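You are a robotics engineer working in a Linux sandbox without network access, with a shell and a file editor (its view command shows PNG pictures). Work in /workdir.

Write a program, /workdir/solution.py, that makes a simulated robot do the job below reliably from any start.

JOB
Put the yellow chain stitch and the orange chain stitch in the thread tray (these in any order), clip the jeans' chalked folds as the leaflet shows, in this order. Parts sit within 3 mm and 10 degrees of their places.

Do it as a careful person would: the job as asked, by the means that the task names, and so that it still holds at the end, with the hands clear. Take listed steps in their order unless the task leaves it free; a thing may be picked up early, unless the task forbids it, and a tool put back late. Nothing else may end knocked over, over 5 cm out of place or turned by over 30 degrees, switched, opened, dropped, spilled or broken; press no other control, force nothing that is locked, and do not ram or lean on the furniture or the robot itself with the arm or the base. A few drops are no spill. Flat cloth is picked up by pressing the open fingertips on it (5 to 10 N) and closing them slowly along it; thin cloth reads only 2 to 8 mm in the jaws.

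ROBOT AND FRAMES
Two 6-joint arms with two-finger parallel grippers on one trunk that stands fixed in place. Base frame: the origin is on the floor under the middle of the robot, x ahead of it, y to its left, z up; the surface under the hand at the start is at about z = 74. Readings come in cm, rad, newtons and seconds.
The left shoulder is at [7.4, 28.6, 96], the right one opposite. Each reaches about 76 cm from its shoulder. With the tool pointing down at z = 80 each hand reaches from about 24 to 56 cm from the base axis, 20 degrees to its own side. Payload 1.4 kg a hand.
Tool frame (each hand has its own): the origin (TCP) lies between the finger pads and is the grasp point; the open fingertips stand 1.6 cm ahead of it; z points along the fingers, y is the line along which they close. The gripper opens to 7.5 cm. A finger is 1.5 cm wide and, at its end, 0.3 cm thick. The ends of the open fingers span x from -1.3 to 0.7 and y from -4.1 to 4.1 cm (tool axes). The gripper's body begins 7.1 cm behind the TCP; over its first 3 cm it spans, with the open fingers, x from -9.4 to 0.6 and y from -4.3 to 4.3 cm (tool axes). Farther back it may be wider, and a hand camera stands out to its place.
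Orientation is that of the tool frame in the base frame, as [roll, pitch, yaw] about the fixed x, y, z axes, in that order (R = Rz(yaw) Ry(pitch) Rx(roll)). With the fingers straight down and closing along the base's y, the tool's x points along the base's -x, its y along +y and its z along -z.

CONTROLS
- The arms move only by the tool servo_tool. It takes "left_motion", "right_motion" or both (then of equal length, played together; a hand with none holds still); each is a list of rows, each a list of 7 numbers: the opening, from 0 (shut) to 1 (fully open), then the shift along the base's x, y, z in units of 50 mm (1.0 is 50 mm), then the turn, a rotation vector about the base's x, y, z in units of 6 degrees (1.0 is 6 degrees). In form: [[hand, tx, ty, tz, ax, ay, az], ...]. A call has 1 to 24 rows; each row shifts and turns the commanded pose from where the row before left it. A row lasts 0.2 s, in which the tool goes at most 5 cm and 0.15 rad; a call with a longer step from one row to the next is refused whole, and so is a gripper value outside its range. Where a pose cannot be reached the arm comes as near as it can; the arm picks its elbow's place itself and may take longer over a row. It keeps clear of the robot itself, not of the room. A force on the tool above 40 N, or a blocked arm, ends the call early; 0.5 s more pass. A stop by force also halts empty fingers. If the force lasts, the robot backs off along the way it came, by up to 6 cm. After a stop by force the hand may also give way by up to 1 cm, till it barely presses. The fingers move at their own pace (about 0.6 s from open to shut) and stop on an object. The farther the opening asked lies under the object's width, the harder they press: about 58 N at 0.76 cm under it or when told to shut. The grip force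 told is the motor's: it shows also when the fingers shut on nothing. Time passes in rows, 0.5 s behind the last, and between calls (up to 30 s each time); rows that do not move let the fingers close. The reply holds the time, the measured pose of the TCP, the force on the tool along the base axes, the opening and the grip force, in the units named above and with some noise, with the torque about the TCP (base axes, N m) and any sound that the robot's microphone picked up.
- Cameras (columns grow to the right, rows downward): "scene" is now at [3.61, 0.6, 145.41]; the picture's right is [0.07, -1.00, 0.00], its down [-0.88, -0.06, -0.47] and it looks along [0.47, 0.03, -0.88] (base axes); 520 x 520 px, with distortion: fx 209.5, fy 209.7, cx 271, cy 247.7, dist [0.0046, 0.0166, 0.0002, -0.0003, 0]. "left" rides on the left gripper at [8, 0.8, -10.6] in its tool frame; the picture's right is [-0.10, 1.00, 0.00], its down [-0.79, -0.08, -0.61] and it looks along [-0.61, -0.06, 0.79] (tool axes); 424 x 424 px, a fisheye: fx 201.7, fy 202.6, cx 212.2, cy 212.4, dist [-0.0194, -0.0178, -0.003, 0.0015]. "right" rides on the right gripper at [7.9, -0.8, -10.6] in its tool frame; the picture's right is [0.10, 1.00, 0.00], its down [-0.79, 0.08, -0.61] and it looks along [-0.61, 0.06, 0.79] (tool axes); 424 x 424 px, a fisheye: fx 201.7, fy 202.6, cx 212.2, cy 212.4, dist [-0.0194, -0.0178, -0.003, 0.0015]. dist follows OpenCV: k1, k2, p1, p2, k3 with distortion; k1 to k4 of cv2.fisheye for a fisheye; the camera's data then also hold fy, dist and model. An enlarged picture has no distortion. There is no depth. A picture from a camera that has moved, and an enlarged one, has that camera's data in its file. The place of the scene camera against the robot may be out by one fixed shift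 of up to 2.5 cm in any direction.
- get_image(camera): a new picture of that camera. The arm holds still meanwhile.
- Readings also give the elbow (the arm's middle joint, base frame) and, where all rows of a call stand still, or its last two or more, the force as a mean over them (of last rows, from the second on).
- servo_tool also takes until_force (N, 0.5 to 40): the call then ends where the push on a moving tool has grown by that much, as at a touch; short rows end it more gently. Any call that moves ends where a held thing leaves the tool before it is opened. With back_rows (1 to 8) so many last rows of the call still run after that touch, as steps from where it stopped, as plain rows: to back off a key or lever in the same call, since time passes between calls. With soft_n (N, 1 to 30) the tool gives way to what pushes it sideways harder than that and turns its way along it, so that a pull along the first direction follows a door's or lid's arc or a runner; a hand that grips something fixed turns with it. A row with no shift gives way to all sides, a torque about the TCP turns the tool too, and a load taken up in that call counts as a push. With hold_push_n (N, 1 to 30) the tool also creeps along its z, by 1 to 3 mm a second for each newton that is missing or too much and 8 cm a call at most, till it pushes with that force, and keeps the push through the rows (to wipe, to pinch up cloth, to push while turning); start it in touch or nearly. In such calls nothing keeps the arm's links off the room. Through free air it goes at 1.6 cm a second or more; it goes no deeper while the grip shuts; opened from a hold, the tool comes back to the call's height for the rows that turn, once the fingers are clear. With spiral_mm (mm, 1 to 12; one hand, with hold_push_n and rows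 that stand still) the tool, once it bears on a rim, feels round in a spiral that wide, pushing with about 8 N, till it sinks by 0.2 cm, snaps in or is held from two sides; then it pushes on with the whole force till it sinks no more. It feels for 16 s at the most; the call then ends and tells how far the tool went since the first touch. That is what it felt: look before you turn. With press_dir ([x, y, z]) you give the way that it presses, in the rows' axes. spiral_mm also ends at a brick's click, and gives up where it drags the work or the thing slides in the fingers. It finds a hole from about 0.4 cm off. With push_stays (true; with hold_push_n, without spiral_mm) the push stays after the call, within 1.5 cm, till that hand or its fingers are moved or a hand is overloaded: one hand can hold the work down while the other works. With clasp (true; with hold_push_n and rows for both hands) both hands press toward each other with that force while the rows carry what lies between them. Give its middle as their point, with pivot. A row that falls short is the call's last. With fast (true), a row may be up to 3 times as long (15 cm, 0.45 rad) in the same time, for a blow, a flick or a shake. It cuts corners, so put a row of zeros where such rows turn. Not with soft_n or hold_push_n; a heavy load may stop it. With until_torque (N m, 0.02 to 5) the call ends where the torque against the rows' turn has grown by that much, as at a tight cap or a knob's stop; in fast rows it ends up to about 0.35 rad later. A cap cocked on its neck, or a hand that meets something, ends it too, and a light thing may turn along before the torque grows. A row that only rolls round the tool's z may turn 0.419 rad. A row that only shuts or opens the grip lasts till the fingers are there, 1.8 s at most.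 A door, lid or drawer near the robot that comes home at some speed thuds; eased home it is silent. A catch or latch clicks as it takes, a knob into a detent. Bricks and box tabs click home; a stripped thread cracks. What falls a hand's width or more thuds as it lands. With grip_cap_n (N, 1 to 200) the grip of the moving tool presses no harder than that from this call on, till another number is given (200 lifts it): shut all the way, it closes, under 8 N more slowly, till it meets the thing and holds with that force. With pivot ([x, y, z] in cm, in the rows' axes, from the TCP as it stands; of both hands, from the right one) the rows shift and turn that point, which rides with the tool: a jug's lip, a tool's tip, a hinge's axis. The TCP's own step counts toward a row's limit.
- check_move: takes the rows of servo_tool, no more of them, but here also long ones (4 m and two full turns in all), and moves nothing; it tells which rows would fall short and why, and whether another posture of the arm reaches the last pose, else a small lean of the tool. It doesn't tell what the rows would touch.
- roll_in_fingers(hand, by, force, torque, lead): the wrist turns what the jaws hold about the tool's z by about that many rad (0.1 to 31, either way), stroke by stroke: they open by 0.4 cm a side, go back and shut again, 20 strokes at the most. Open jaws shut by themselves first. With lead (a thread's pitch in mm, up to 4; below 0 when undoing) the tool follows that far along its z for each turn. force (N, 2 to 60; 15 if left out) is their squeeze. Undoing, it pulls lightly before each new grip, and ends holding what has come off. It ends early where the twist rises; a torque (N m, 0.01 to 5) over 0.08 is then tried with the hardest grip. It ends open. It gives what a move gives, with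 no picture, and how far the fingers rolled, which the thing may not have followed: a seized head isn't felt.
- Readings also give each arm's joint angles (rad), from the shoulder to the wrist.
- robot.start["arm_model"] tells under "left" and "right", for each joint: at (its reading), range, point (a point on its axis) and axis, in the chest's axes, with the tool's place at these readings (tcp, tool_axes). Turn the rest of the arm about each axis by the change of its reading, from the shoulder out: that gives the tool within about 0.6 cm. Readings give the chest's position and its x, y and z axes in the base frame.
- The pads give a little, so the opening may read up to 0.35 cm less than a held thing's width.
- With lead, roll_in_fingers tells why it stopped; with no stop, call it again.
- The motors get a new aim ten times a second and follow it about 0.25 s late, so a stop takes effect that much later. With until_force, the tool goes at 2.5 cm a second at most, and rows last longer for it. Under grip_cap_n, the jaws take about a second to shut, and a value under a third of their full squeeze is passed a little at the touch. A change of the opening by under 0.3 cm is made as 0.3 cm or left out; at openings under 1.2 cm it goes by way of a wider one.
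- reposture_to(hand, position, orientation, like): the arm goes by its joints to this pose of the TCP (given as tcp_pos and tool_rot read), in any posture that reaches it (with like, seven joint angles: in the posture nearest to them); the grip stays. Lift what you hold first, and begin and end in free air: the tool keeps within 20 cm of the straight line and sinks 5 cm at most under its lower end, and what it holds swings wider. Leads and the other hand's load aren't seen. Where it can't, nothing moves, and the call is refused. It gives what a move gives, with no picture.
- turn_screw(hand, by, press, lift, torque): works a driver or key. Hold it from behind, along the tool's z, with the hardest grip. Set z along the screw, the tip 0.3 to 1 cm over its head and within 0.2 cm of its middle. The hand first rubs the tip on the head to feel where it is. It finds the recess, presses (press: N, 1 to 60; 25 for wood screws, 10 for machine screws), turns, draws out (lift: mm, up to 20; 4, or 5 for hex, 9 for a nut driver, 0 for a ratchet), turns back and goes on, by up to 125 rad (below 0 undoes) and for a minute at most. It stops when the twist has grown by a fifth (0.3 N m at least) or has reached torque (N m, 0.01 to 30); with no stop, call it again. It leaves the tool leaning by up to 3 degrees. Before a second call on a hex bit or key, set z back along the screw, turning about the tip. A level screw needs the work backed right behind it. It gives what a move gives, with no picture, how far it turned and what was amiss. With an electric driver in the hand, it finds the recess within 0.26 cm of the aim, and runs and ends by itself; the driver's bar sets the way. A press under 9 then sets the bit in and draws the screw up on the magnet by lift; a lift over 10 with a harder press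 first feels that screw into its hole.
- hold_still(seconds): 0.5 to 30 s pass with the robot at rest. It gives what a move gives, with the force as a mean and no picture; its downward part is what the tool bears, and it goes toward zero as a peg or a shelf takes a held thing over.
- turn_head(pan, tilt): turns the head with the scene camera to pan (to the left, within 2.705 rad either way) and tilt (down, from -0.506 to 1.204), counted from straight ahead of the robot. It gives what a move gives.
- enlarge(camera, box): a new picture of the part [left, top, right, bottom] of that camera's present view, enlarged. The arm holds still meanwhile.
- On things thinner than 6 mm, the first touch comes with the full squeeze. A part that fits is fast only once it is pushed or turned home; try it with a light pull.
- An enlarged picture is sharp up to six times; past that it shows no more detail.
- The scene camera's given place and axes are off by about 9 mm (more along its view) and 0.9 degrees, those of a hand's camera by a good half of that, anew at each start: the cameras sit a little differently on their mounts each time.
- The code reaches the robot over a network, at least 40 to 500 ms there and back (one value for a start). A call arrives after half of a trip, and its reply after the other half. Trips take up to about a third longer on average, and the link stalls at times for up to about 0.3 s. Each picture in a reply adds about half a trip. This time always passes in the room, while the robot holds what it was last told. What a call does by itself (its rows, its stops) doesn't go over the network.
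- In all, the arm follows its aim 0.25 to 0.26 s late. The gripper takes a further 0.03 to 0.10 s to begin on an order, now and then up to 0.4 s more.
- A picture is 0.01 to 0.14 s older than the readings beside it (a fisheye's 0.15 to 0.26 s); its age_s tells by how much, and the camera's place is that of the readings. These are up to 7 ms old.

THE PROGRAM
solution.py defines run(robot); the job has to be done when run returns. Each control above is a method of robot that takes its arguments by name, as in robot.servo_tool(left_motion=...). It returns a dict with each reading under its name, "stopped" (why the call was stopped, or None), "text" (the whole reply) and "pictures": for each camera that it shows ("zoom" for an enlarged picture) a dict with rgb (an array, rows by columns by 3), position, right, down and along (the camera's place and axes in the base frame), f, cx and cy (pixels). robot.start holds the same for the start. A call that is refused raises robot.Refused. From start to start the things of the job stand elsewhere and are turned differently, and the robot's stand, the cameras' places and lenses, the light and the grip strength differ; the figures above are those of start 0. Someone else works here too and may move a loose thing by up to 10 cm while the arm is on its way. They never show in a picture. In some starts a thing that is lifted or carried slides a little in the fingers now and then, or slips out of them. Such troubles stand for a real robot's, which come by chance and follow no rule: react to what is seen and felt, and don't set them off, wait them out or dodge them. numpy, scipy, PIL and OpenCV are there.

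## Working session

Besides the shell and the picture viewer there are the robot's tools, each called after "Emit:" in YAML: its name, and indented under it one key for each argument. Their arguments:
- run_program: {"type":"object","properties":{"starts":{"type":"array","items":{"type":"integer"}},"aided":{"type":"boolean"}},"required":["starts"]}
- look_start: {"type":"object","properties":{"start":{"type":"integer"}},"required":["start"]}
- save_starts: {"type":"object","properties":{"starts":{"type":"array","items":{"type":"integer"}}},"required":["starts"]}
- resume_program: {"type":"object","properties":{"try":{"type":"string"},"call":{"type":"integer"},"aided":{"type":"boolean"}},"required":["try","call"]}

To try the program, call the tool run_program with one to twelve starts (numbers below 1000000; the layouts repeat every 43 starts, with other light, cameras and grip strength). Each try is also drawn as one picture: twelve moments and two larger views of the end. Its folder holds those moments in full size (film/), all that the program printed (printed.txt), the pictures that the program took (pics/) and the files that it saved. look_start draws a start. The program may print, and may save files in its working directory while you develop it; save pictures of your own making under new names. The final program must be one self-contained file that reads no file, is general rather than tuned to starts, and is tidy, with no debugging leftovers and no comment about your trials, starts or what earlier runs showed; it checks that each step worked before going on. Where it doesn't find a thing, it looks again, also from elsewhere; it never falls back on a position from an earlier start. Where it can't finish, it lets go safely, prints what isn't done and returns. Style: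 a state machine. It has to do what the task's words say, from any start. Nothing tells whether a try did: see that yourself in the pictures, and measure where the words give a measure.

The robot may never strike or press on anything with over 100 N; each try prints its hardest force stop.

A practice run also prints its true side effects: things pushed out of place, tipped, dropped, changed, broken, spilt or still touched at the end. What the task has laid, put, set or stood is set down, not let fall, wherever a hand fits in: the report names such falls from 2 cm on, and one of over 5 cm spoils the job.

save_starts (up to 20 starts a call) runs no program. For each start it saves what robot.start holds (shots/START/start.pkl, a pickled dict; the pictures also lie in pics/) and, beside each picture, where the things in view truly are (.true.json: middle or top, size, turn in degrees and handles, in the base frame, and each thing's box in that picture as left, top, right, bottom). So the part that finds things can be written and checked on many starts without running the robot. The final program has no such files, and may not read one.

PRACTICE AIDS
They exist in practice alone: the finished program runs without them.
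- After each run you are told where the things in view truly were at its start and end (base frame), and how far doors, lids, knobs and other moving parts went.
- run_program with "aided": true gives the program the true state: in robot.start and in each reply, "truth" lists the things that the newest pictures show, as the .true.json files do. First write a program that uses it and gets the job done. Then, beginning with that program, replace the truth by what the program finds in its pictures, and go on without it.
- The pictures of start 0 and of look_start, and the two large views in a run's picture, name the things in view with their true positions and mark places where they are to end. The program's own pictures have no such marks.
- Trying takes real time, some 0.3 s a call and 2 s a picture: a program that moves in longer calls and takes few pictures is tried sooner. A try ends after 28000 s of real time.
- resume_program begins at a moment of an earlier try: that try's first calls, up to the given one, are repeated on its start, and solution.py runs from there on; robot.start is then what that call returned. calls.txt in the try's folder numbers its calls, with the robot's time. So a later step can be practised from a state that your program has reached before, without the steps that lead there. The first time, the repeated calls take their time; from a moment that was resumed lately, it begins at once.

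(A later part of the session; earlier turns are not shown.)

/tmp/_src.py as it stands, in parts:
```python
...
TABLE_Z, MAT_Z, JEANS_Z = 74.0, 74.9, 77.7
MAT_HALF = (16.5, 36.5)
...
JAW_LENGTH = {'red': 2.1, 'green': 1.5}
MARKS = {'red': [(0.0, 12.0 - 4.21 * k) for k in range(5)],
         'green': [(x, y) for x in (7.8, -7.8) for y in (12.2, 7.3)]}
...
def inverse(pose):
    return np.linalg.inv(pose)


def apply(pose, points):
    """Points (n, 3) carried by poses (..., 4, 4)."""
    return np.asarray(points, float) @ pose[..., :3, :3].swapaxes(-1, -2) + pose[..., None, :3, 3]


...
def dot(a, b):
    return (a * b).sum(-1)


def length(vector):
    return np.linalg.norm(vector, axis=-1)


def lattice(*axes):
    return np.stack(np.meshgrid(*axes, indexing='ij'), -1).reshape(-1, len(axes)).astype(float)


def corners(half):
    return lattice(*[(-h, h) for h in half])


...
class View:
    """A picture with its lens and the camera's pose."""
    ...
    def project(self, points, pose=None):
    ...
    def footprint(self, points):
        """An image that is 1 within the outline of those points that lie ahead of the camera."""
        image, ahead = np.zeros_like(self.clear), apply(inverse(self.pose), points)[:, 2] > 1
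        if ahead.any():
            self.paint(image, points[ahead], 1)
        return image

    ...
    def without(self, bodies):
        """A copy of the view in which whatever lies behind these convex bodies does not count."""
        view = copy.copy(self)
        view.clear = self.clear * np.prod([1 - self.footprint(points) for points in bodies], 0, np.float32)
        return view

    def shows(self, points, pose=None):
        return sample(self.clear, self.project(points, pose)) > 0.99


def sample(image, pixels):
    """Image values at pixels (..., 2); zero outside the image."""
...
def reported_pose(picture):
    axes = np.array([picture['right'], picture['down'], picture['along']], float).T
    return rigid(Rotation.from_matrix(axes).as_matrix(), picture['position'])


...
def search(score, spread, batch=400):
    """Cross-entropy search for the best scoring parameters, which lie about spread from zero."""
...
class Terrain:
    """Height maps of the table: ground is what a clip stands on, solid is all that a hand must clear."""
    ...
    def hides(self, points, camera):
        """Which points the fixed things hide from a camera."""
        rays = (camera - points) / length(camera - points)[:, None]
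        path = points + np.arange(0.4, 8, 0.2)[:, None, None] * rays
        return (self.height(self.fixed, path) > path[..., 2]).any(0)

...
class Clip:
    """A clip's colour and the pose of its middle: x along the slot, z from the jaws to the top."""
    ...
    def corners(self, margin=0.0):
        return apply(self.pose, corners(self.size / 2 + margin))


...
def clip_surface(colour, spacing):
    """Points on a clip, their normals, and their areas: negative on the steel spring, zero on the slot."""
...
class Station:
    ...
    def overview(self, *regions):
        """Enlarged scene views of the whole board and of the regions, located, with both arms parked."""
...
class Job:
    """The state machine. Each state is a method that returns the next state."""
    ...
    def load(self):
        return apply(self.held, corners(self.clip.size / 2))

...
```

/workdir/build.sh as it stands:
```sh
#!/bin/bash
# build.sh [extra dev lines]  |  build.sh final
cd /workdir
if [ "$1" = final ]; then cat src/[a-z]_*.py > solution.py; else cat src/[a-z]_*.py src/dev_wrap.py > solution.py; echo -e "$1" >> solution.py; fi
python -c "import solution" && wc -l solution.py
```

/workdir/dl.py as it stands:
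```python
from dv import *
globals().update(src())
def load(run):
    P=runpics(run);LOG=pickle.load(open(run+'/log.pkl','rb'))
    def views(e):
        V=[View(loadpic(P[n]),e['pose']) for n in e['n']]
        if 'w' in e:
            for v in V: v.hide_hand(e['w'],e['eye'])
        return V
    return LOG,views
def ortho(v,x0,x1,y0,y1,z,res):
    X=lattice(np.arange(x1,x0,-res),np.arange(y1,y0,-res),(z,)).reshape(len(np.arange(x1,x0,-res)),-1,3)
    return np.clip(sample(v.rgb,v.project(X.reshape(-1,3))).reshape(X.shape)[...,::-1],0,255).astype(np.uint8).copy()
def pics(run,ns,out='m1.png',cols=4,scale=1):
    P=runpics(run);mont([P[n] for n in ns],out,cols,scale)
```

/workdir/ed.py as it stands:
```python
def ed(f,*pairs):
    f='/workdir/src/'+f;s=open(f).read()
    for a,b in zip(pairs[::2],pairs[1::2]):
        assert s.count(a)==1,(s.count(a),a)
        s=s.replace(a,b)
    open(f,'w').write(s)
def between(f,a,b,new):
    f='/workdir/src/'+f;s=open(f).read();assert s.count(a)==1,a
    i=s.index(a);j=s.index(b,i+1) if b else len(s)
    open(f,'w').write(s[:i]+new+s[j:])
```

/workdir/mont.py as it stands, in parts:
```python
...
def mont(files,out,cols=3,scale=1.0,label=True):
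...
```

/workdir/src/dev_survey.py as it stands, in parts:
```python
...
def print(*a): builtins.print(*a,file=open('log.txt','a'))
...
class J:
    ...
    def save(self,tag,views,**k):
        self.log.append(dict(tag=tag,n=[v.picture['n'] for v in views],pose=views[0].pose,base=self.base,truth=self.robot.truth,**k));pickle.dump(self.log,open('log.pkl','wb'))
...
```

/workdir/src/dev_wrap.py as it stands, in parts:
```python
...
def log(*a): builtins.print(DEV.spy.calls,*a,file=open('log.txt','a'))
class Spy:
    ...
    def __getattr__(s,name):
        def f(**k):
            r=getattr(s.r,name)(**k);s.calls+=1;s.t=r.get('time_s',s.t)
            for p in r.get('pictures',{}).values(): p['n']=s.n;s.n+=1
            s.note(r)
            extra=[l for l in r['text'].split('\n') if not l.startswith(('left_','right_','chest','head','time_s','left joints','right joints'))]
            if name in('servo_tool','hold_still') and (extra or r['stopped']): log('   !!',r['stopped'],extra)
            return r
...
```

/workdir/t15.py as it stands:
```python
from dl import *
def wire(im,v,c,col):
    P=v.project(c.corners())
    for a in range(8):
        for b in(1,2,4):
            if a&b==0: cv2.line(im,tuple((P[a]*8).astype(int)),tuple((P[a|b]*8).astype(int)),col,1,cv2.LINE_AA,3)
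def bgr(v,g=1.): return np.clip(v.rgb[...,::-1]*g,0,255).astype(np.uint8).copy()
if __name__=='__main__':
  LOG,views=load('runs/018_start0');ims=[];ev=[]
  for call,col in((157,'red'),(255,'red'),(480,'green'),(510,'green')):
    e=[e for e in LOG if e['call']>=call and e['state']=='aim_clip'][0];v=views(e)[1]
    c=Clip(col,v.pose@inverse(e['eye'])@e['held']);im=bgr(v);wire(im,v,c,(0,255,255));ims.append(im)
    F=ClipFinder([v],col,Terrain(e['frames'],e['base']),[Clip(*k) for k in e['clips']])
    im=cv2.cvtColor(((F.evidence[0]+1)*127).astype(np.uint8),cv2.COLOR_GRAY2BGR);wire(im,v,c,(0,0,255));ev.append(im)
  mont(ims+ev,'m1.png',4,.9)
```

```bash
cd /workdir && python - <<'E'
from ed import *
ed('dev_wrap.py',"'left joints','right joints'))","'left joints','right joints','stops so far'))")
E
tail -n 18 runs/020_start2/log.txt | cut -c1-260; python - <<'E'
import pickle,re
O=pickle.load(open('/workdir/runs/020_start2/cm.pkl','rb'))
print(O[3][4][:900])
for y,h,t,z,r in O:
    m=re.search(r"row (\d+): the arm would meet[^;]*",r)
    print(y,h,t,z,'x=%.1f %s'%(48-1.3*(int(m.group(1))-1),m.group(0)[:50]) if m else r[:100].replace('\n',' '))
E
```

```text
41   look left pics [18, 19] OK pred [-0.05 -0.04 -0.1   0.18 -0.07 -0.09] jeans [ 0.    0.02 -0.01] tries 1
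45   look left pics [20, 21] OK pred [-0.03  0.04 -0.08  0.26  0.    0.04] jeans [ 0.    0.03 -0.02] tries 1
102 [('tray', None, 0.0), ('thread tray', [45.5, 26.0, 76.0], 0.0)]
105   look right pics [23] OK pred [ 0.13 -0.06  0.04 -0.18 -0.06 -0.13] jeans [ 0.    0.03 -0.02] tries 1
107 right [ -8.14 -19.76  76.69] [-2.3, -0.9, 0.7] None
108 right [ -8.1  -18.76  76.69] [-1.4, -0.3, 0.1] None
109 right [ -8.05 -18.05  76.72] [-1.4, -1.5, 1.2] None
110 right [ -8.02 -17.92  76.72] [-1.3, -4.0, 2.5] None
111 right [ -8.03 -17.83  76.72] [-0.8, -5.3, 2.6] None
116 [('tray', None, 0.0), ('thread tray', [45.5, 26.0, 76.0], 0.0)]
119   look left pics [25] OK pred [ 0.13  0.02  0.05  0.07 -0.15 -0.04] jeans [ 0.    0.03 -0.02] tries 1
121 left [-8.07 23.18 76.99] [-0.4, -0.1, 0.1] None
122 left [-8.16 24.22 77.03] [1.2, -0.4, -0.4] None
123 left [-8.11 25.1  76.97] [0.5, -1.0, 0.3] None
124 left [-8.18 26.01 76.95] [1.1, -1.4, -1.2] None
125 left [-8.08 26.91 76.93] [2.2, -0.8, -0.7] None
130 [('tray', None, -7.0), ('thread tray', [46.0, 28.4, 76.0], -7.0)]
130 END t=150 cpu 7
right hand would fall short: row 14, 15, 16, 17, 18, 19, 20, 21, 22, 23, 24 (row 14: the arm would meet the robot's body; short by 1.2 cm and 0.0 rad; no clear posture reaches the last pose from here)
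-25 0 30 78 x=29.8 row 15: the arm would meet the robot's body
-25 0 30 82 x=24.6 row 19: the arm would meet the robot's body
-25 0 45 78 x=31.1 row 14: the arm would meet the robot's body
-25 0 45 82 x=31.1 row 14: the arm would meet the robot's body
-25 0 55 78 right hand would fall short: row 14, 15, 16, 17, 18, 19, 20, 21, 22, 23, 24 (row 14: joint 3 at its 
-25 0 55 82 x=31.1 row 14: the arm would meet the robot's body
-25 40 30 78 x=27.2 row 17: the arm would meet the robot's body
-25 40 30 82 x=22.0 row 21: the arm would meet the robot's body
-25 40 45 78 x=27.2 row 17: the arm would meet the robot's body
-25 40 45 82 x=27.2 row 17: the arm would meet the robot's body
-25 40 55 78 right hand would fall short: row 16, 17, 18, 19, 20, 21, 22, 23, 24 (row 16: joint 3 at its end (1 i
-25 40 55 82 x=28.5 row 16: the arm would meet the robot's body
-25 -40 30 78 x=28.5 row 16: the arm would meet the robot's body
-25 -40 30 82 x=20.7 row 22: the arm would meet the robot's body
-25 -40 45 78 x=28.5 row 16: the arm would meet the robot's body
-25 -40 45 82 x=28.5 row 16: the arm would meet the robot's body
-25 -40 55 78 x=28.5 row 16: the arm would meet the robot's body
-25 -40 55 82 x=28.5 row 16: the arm would meet the robot's body
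-3 0 30 78 x=31.1 row 14: the arm would meet the robot's body
-3 0 30 82 x=18.1 row 24: the arm would meet the robot's body
-3 0 45 78 x=31.1 row 14: the arm would meet the robot's body
-3 0 45 82 x=31.1 row 14: the arm would meet the robot's body
-3 0 55 78 x=31.1 row 14: the arm would meet the robot's body
-3 0 55 82 x=31.1 row 14: the arm would meet the robot's body
-3 40 30 78 x=27.2 row 17: the arm would meet the robot's body
-3 40 30 82 x=22.0 row 21: the arm would meet the robot's body
-3 40 45 78 x=27.2 row 17: the arm would meet the robot's body
-3 40 45 82 x=27.2 row 17: the arm would meet the robot's body
-3 40 55 78 x=25.9 row 18: the arm would meet the robot's body
-3 40 55 82 x=28.5 row 16: the arm would meet the robot's body
-3 -40 30 78 x=28.5 row 16: the arm would meet the robot's body
-3 -40 30 82 x=20.7 row 22: the arm would meet the robot's body
-3 -40 45 78 x=28.5 row 16: the arm would meet the robot's body
-3 -40 45 82 x=28.5 row 16: the arm would meet the robot's body
-3 -40 55 78 x=28.5 row 16: the arm would meet the robot's body
-3 -40 55 82 x=28.5 row 16: the arm would meet the robot's body
8 0 30 78 x=31.1 row 14: the arm would meet the robot's body
8 0 30 82 x=18.1 row 24: the arm would meet the robot's body
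8 0 45 78 x=31.1 row 14: the arm would meet the robot's body
8 0 45 82 x=31.1 row 14: the arm would meet the robot's body
8 0 55 78 x=31.1 row 14: the arm would meet the robot's body
8 0 55 82 x=31.1 row 14: the arm would meet the robot's body
8 40 30 78 x=27.2 row 17: the arm would meet the robot's body
8 40 30 82 x=22.0 row 21: the arm would meet the robot's body
8 40 45 78 x=27.2 row 17: the arm would meet the robot's body
8 40 45 82 x=27.2 row 17: the arm would meet the robot's body
8 40 55 78 x=25.9 row 18: the arm would meet the robot's body
8 40 55 82 x=28.5 row 16: the arm would meet the robot's body
8 -40 30 78 right hand would fall short: row 1, 2, 3, 4, 16, 17, 18, 19, 20, 21, 22, 23, 24 (row 1: the arm can'
8 -40 30 82 right hand would fall short: row 1, 2, 3, 4, 5, 21, 22, 23, 24 (row 1: the arm can't take that pose 
8 -40 45 78 right hand would fall short: row 1, 2, 3, 4, 5, 16, 17, 18, 19, 20, 21, 22, 23, 24 (row 1: the arm c
8 -40 45 82 right hand would fall short: row 1, 2, 3, 4, 5, 6, 16, 17, 18, 19, 20, 21, 22, 23, 24 (row 1: the ar
8 -40 55 78 right hand would fall short: row 1, 2, 3, 4, 5, 6, 7, 13, 14, 15, 16, 17, 18, 19, 20, 21, 22, 23, 24
8 -40 55 82 right hand would fall short: row 1, 2, 3, 4, 5, 6, 7, 8, 9, 10, 11, 12, 13, 14, 15, 16, 17, 18, 19, 
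```

```bash
cd /workdir && cat > /tmp/x.py <<'E'
def experiment(self):
    st=self.station;st.overview();L=[]
    for pan,tilt in ((-.7,.6),(-1.3,.6),(0,.3),(.9,.6)):
        st.robot.turn_head(pan=pan,tilt=tilt);p=st.robot.get_image(camera='scene')['pictures']['scene'];L.append(p)
    pickle.dump((L,st.scene.pose,st.scene.picture),open('room.pkl','wb'))
Job.find_thread=experiment
E
./build.sh "$(cat /tmp/x.py)"
```

```text
1769 solution.py
```

Emit:
run_program:
  starts: [6]
  aided: true

```text
start 6: the program ran to its end; ended at 87 s after 57 calls; force stops 0; side effects: none; picture: runs/021_start6/film.png
truly, at the start (base frame, cm): yellow chain stitch middle [34.1, -3.9, 77.5]; tray top [35.5, 21.0, 75.3], turned 0.0 degrees; red fold clip middle [25.5, -34.0, 77.2], turned 0.0 degrees; red fold clip middle [30.5, -34.0, 77.2], turned 0.0 degrees; red fold clip middle [35.5, -34.0, 77.2], turned 0.0 degrees; red fold clip middle [40.5, -34.0, 77.2], turned 0.0 degrees; red fold clip middle [45.5, -34.0, 77.2], turned 0.0 degrees; green dart clip middle [21.4, -42.8, 76.7], turned 14.0 degrees; green dart clip middle [33.9, -48.6, 74.6], turned 66.0 degrees; green dart clip middle [48.5, -36.6, 76.7], turned 65.0 degrees; green dart clip middle [38.3, -38.8, 76.7], turned -10.0 degrees; jeans on the padded form middle [35.5, -10.5, 77.2], turned -90.0 degrees; unpicking board middle [35.5, -9.0, 75.0], turned -90.0 degrees; thread tray middle [35.5, 21.0, 76.0], turned 0.0 degrees; taking-in leaflet middle [66.2, -15.9, 87.3], turned -92.0 degrees
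truly, at the end (base frame, cm): yellow chain stitch middle [34.1, -3.9, 77.5]; tray top [35.5, 21.0, 75.3], turned 0.0 degrees; orange chain stitch middle [36.9, -3.9, 77.5]; red fold clip middle [25.5, -34.0, 77.2], turned 0.0 degrees; red fold clip middle [30.5, -34.0, 77.2], turned 0.0 degrees; red fold clip middle [35.5, -34.0, 77.2], turned 0.0 degrees; red fold clip middle [40.5, -34.0, 77.2], turned 0.0 degrees; red fold clip middle [45.5, -34.0, 77.2], turned 0.0 degrees; green dart clip middle [21.4, -42.8, 76.7], turned 14.0 degrees; green dart clip middle [33.9, -48.6, 74.6], turned 66.0 degrees; green dart clip middle [48.5, -36.6, 76.7], turned 65.0 degrees; green dart clip middle [38.3, -38.8, 76.7], turned -10.0 degrees; thread tray middle [35.5, 21.0, 76.0], turned 0.0 degrees; small blue jeans middle [59.9, 43.4, 77.0], its own corners (two of the hem, then the upper outer ends) [[59.2, 44.5, 74.2], [51.5, 43.7, 74.6], [49.6, 38.0, 75.6], [59.3, 49.3, 80.1]], the middle of its top edge [60.2, 42.2, 77.6], 22% lying open; jeans on the padded form middle [35.5, -10.5, 77.2], turned -90.0 degrees; unpicking board middle [35.5, -9.0, 75.0], turned -90.0 degrees
Not done: the chain stitches are not both in the thread tray.
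Not done: no red clip sits right at the mark at x = 0.0, y = 12.0 cm.
Not done: no red clip sits right at the mark at x = 0.0, y = 7.8 cm.
Not done: no red clip sits right at the mark at x = 0.0, y = 3.6 cm.
Not done: no red clip sits right at the mark at x = 0.0, y = -0.6 cm.
Not done: no red clip sits right at the mark at x = 0.0, y = -4.8 cm.
Not done: no green clip sits right at the mark at x = 7.8, y = 12.2 cm.
Not done: no green clip sits right at the mark at x = 7.8, y = 7.3 cm.
Not done: no green clip sits right at the mark at x = -7.8, y = 12.2 cm.
Not done: no green clip sits right at the mark at x = -7.8, y = 7.3 cm.
```

```bash
cd /workdir && cat > t20.py <<'E'
from t15 import *
L,pose,pic=pickle.load(open('runs/021_start6/room.pkl','rb'));ims=[]
fix=pose@inverse(reported_pose(pic))
for p in L:
    v=View(p,fix@reported_pose(p));im=cv2.resize(bgr(v),None,fx=1.6,fy=1.6)
    def line(a,b,c):
        P=np.linspace(a,b,40);ok=apply(inverse(v.pose),P)[:,2]>5;Q=(v.project(P[ok])+.5)*1.6
        for q in Q: cv2.circle(im,tuple(np.clip(q,-1e4,1e4).astype(int)),1,c,-1)
    line((-60,-64,74),(60,-64,74),(0,0,255));line((45,-64,74),(45,80,74),(255,0,0));line((11,-57,113),(11,-57,74),(0,160,0))
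    ims.append(im)
mont(ims,'m1.png',2,.8)
E
python t20.py
```

```text
(no output)
```

View /workdir/m1.png

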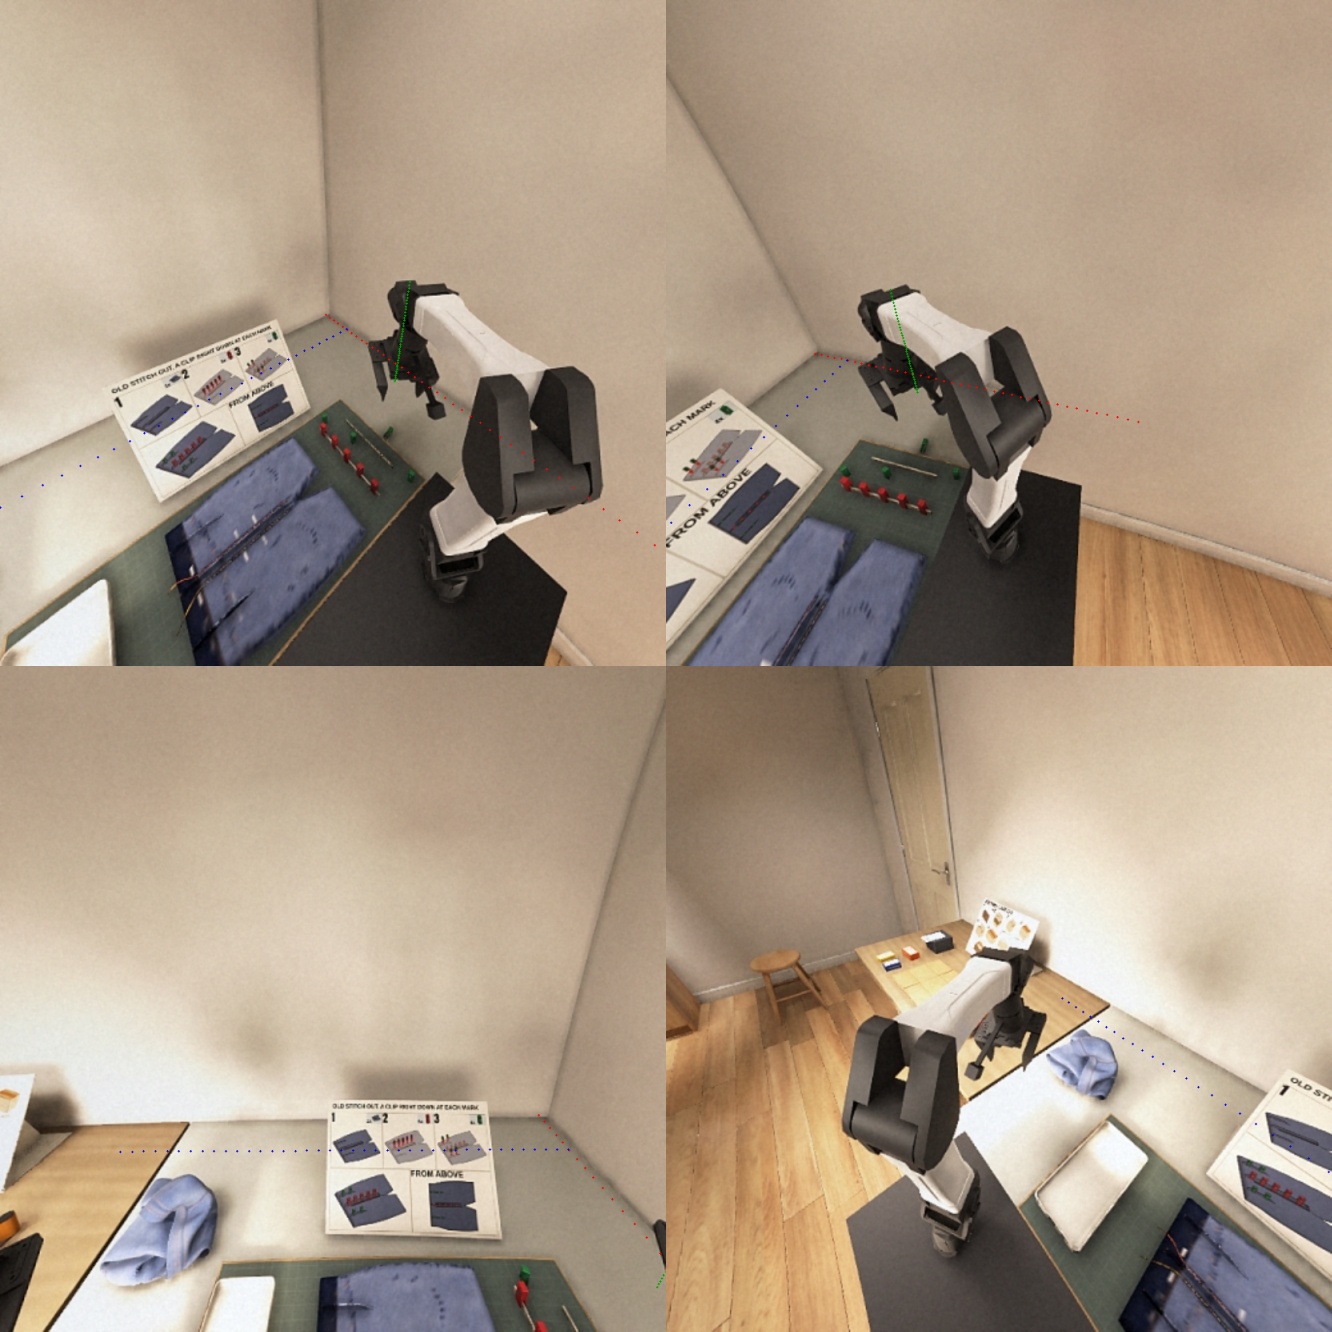

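```bash
cd /workdir && cat > t21.py <<'E'
from t15 import *
acc=0;W=0;res=.025
X=lattice(np.arange(11.5,-11.5,-res),np.arange(15.5,-9,-res),(77.65,));sh=(len(np.arange(11.5,-11.5,-res)),-1)
for run in('runs/019_start2','runs/019_start3','runs/019_start1'):
  LOG,views=load(run)
  for e in LOG:
    if e.get('good') and e['state'] in('set_clip','check_clip','reach_thread','find_thread') and e['pose'][2,3]>84:
        for v in views(e):
            v=v.without([Clip(*k).corners(.4) for k in e['clips']])
            P=v.project(X);c=sample(v.rgb,P);w=(sample(v.clear,P)>.99)*(c[:,0]<1.3*c[:,2])*(c[:,1]<1.1*c[:,2])
            d=e['pose'][:3,3]-X;w=w*(v.picture['f']*d[:,2]/length(d)**2/20)**2*(d[:,2]/length(d)>.7)
            acc=acc+c*w[:,None];W=W+w
im=np.clip(acc/(W[:,None]+1e-9),0,255).reshape(*sh,3)[...,::-1].astype(np.uint8).copy();np.save('/tmp/ortho.npy',im)
for ms in MARKS.values():
    for x,y in ms:
        u,v=(15.5-y)/res,(11.5-x)/res
        for s in(-1,1): cv2.line(im,(int(u),int(v+s*20)),(int(u),int(v+s*50)),(0,0,255),1)
cv2.imwrite('m1.png',im)
E
python t21.py
```

```text
(no output)
```

View /workdir/m1.png

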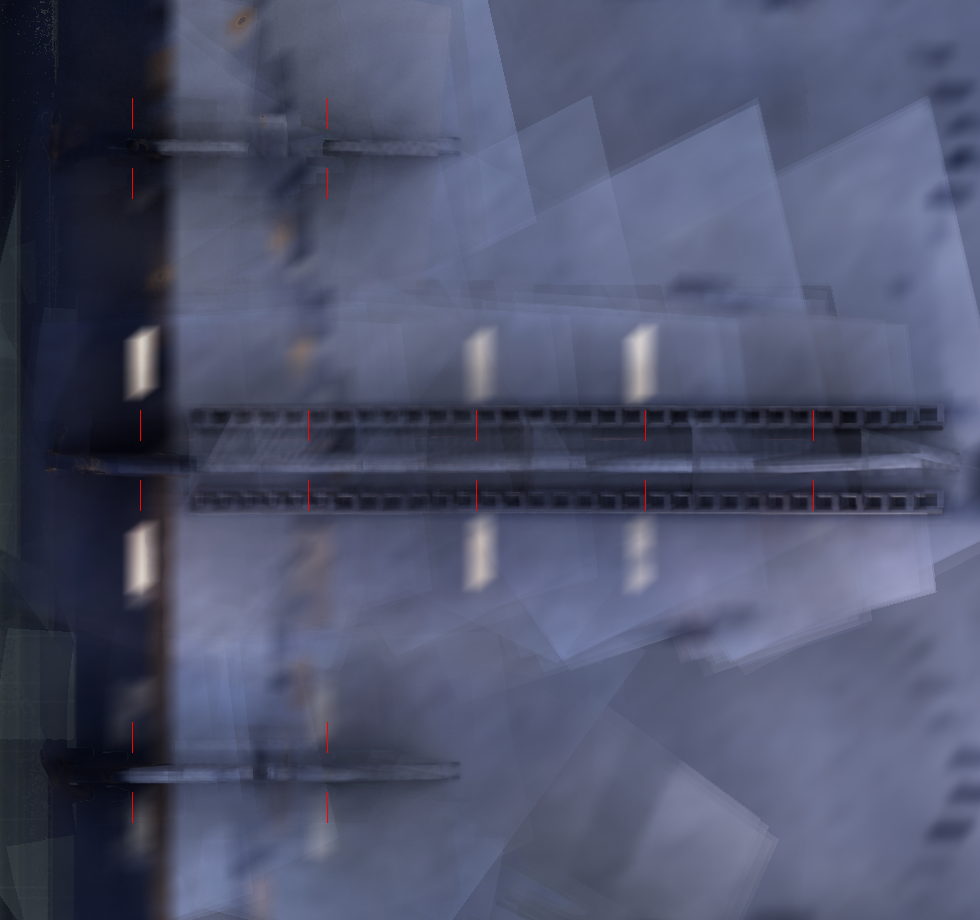

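```bash
cd /workdir && cat > t22.py <<'E'
from t15 import *
OUT=[]
for run in sorted(glob.glob('runs/019*'))+['runs/018_start0']:
  LOG,views=load(run)
  for e in LOG:
    if not e['truth'] or e['B'] is None or e['state'] not in('inspect_clips','reach_clip','check_clip','find_clips','sweep') or not e.get('good',True): continue
    T=[(t['name'].split()[0],np.array(t['centre'])-e['B'],t) for t in e['truth'] if 'clip' in t['name']]
    ter=Terrain(e['frames'],e['base'])
    for v in views(e)[1:]:
        rgb=cv2.GaussianBlur(v.rgb,(0,0),.9)
        mat=v.footprint(lattice(*[np.linspace(-h-.2,h+.2,round(h)) for h in MAT_HALF],(MAT_Z,)))>0
        jeans=v.footprint(lattice(np.linspace(-13,13,14),np.linspace(-9,14.5,14),(JEANS_Z,)))>0
        bare=v.footprint(lattice(*[np.linspace(-h,h,round(h)) for h in (15,17)],(JEANS_Z,)))==0
        near=v.footprint(lattice(np.linspace(-22,19,14),np.linspace(-58,38,14),(MAT_Z,)))>0
        free=(v.clear>0)&near
        for c,p,t in T: free&=v.footprint(p+corners((2.4,2.4,2.6)))==0
        for k in e['clips']: free&=v.footprint(Clip(*k).corners(.5))==0
        d=dict(run=run,call=e['call'],scene='w' not in e,bg={n:rgb[m&free][::7] for n,m in(('table',~mat&bare),('mat',mat&bare),('jeans',jeans))},fg=[])
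        for k in e['clips']:
            c=Clip(*k);m=[t for t in T if t[0]==c.colour and length(t[1]-c.position)<.2]
            if not m or not v.shows(c.corners()).any(): continue
            P,N,A=clip_surface(c.colour,.12);inner=np.sort(c.size/2-np.abs(P),1)[:,1]>.25
            inner&=(A>0)&((np.abs(P[:,0])>.45)|(np.abs(P[:,2]+c.size[2]/2-JAW_LENGTH[c.colour]-.5)>.8))&(np.abs(N[:,0])<.5)
            Pw=apply(c.pose,P);r=v.pose[:3,3]-Pw;ok=inner&(dot(r,N@c.pose[:3,:3].T)/length(r)>.35)&v.shows(Pw)&~ter.hides(Pw,v.pose[:3,3])
            for o in e['clips']:
                if o is not k: ok&=sample(v.footprint(Clip(*o).corners(.2)),v.project(Pw))==0
            if ok.sum()>10: d['fg'].append((c.colour,sample(rgb,v.project(Pw[ok]))))
        OUT.append(d)
pickle.dump(OUT,open('/tmp/px.pkl','wb'));print(len(OUT))
E
python t22.py; cat > t23.py <<'E'
import pickle,numpy as np,matplotlib;matplotlib.use('Agg');import matplotlib.pyplot as plt
O=pickle.load(open('/tmp/px.pkl','rb'));R=np.random.default_rng(0)
def pick(L,n=30000):
    a=np.vstack(L);return a[R.integers(len(a),size=n)]
fig,ax=plt.subplots(2,3,figsize=(18,10))
S={n:pick([d['bg'][n] for d in O]) for n in('table','mat','jeans')}
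for c in('red','green'): S[c]=pick([p for d in O for k,p in d['fg'] if k==c])
C=dict(table='orange',mat='k',jeans='b',red='r',green='g')
for n,a in S.items():
    for row,w in enumerate(((-.7,1,-.3),(1,-1.5,.5))):
        for col,f in enumerate((lambda x:np.log(x+3),lambda x:np.sqrt(x+1),lambda x:x)):
            ax[row,col].plot(a[:,1-row],f(a)@w,'.',ms=1,c=C[n],alpha=.3)
plt.tight_layout();plt.savefig('m1.png',dpi=80)
E
python t23.py
```

```text
359Traceback (most recent call last):
  File "/workdir/t23.py", line 1, in <module>
    import pickle,numpy as np,matplotlib;matplotlib.use('Agg');import matplotlib.pyplot as plt
    ^^^^^^^^^^^^^^^^^^^^^^^^^^^^^^^^^^^^
ModuleNotFoundError: No module named 'matplotlib'
```

View /workdir/m1.png

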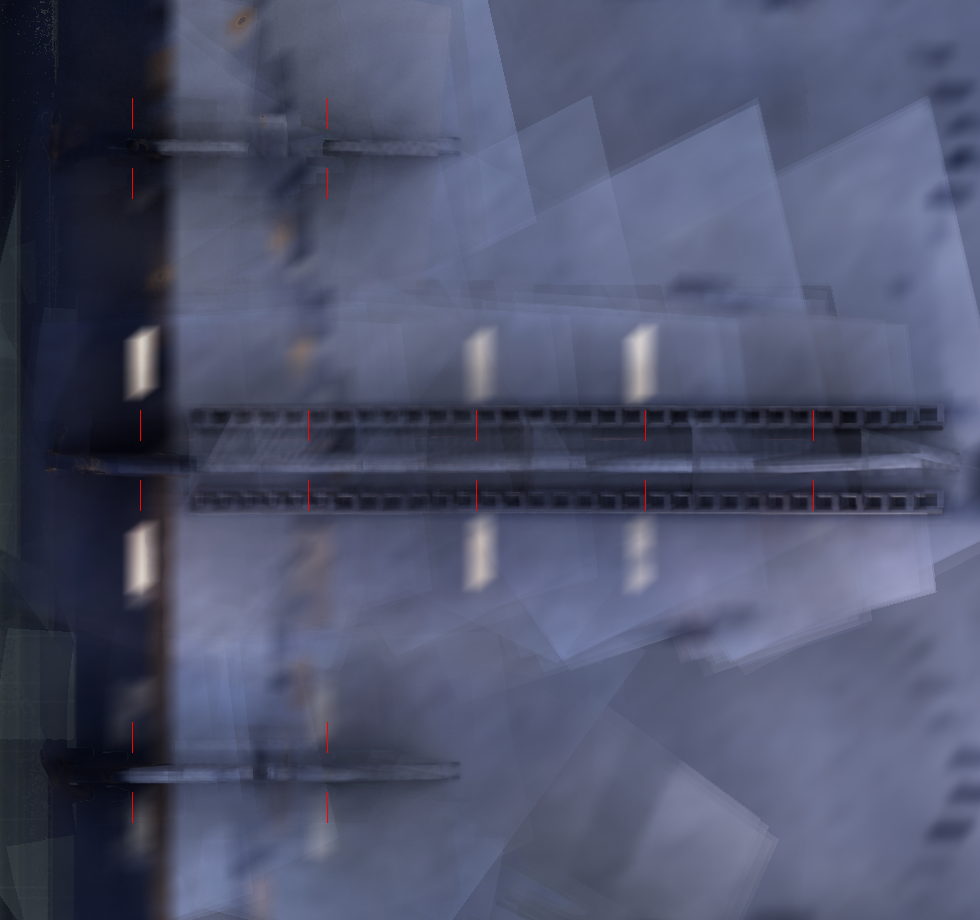

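```bash
cd /workdir && cat > t23.py <<'E'
import pickle,numpy as np,cv2
O=pickle.load(open('/tmp/px.pkl','rb'));R=np.random.default_rng(0)
def pick(L,n=20000):
    a=np.vstack(L);return a[R.integers(len(a),size=n)]
S={n:pick([d['bg'][n] for d in O]) for n in('table','mat','jeans')}
for c in('red','green'): S[c]=pick([p for d in O for k,p in d['fg'] if k==c])
C=dict(table=(0,150,255),mat=(0,0,0),jeans=(255,0,0),red=(0,0,255),green=(0,170,0))
rows=[]
for row,w in enumerate(((-.7,1,-.3),(1,-1.5,.5))):
    P=[]
    for f,(lo,hi),st in zip((lambda x:np.log(x+3),lambda x:np.sqrt(x+1)),(((-.4,1.6),(-2,7)),((-.5,3),(-3,12)))[row],(.2,1)):
        im=np.full((400,530,3),255,np.uint8)
        for t in np.arange(np.ceil(lo/st)*st,hi,st):
            y=int((hi-t)/(hi-lo)*399);im[y]=225;cv2.putText(im,'%.1f'%t,(0,y),0,.35,(0,0,0))
        for n,a in S.items():
            y=np.clip((hi-f(a)@w)/(hi-lo)*399,0,399).astype(int);im[y,(a[:,1-row]*2+15).astype(int)]=C[n]
        P.append(im)
    rows.append(np.hstack(P))
cv2.imwrite('m2.png',np.vstack(rows))
E
python t23.py
```

```text
(no output)
```

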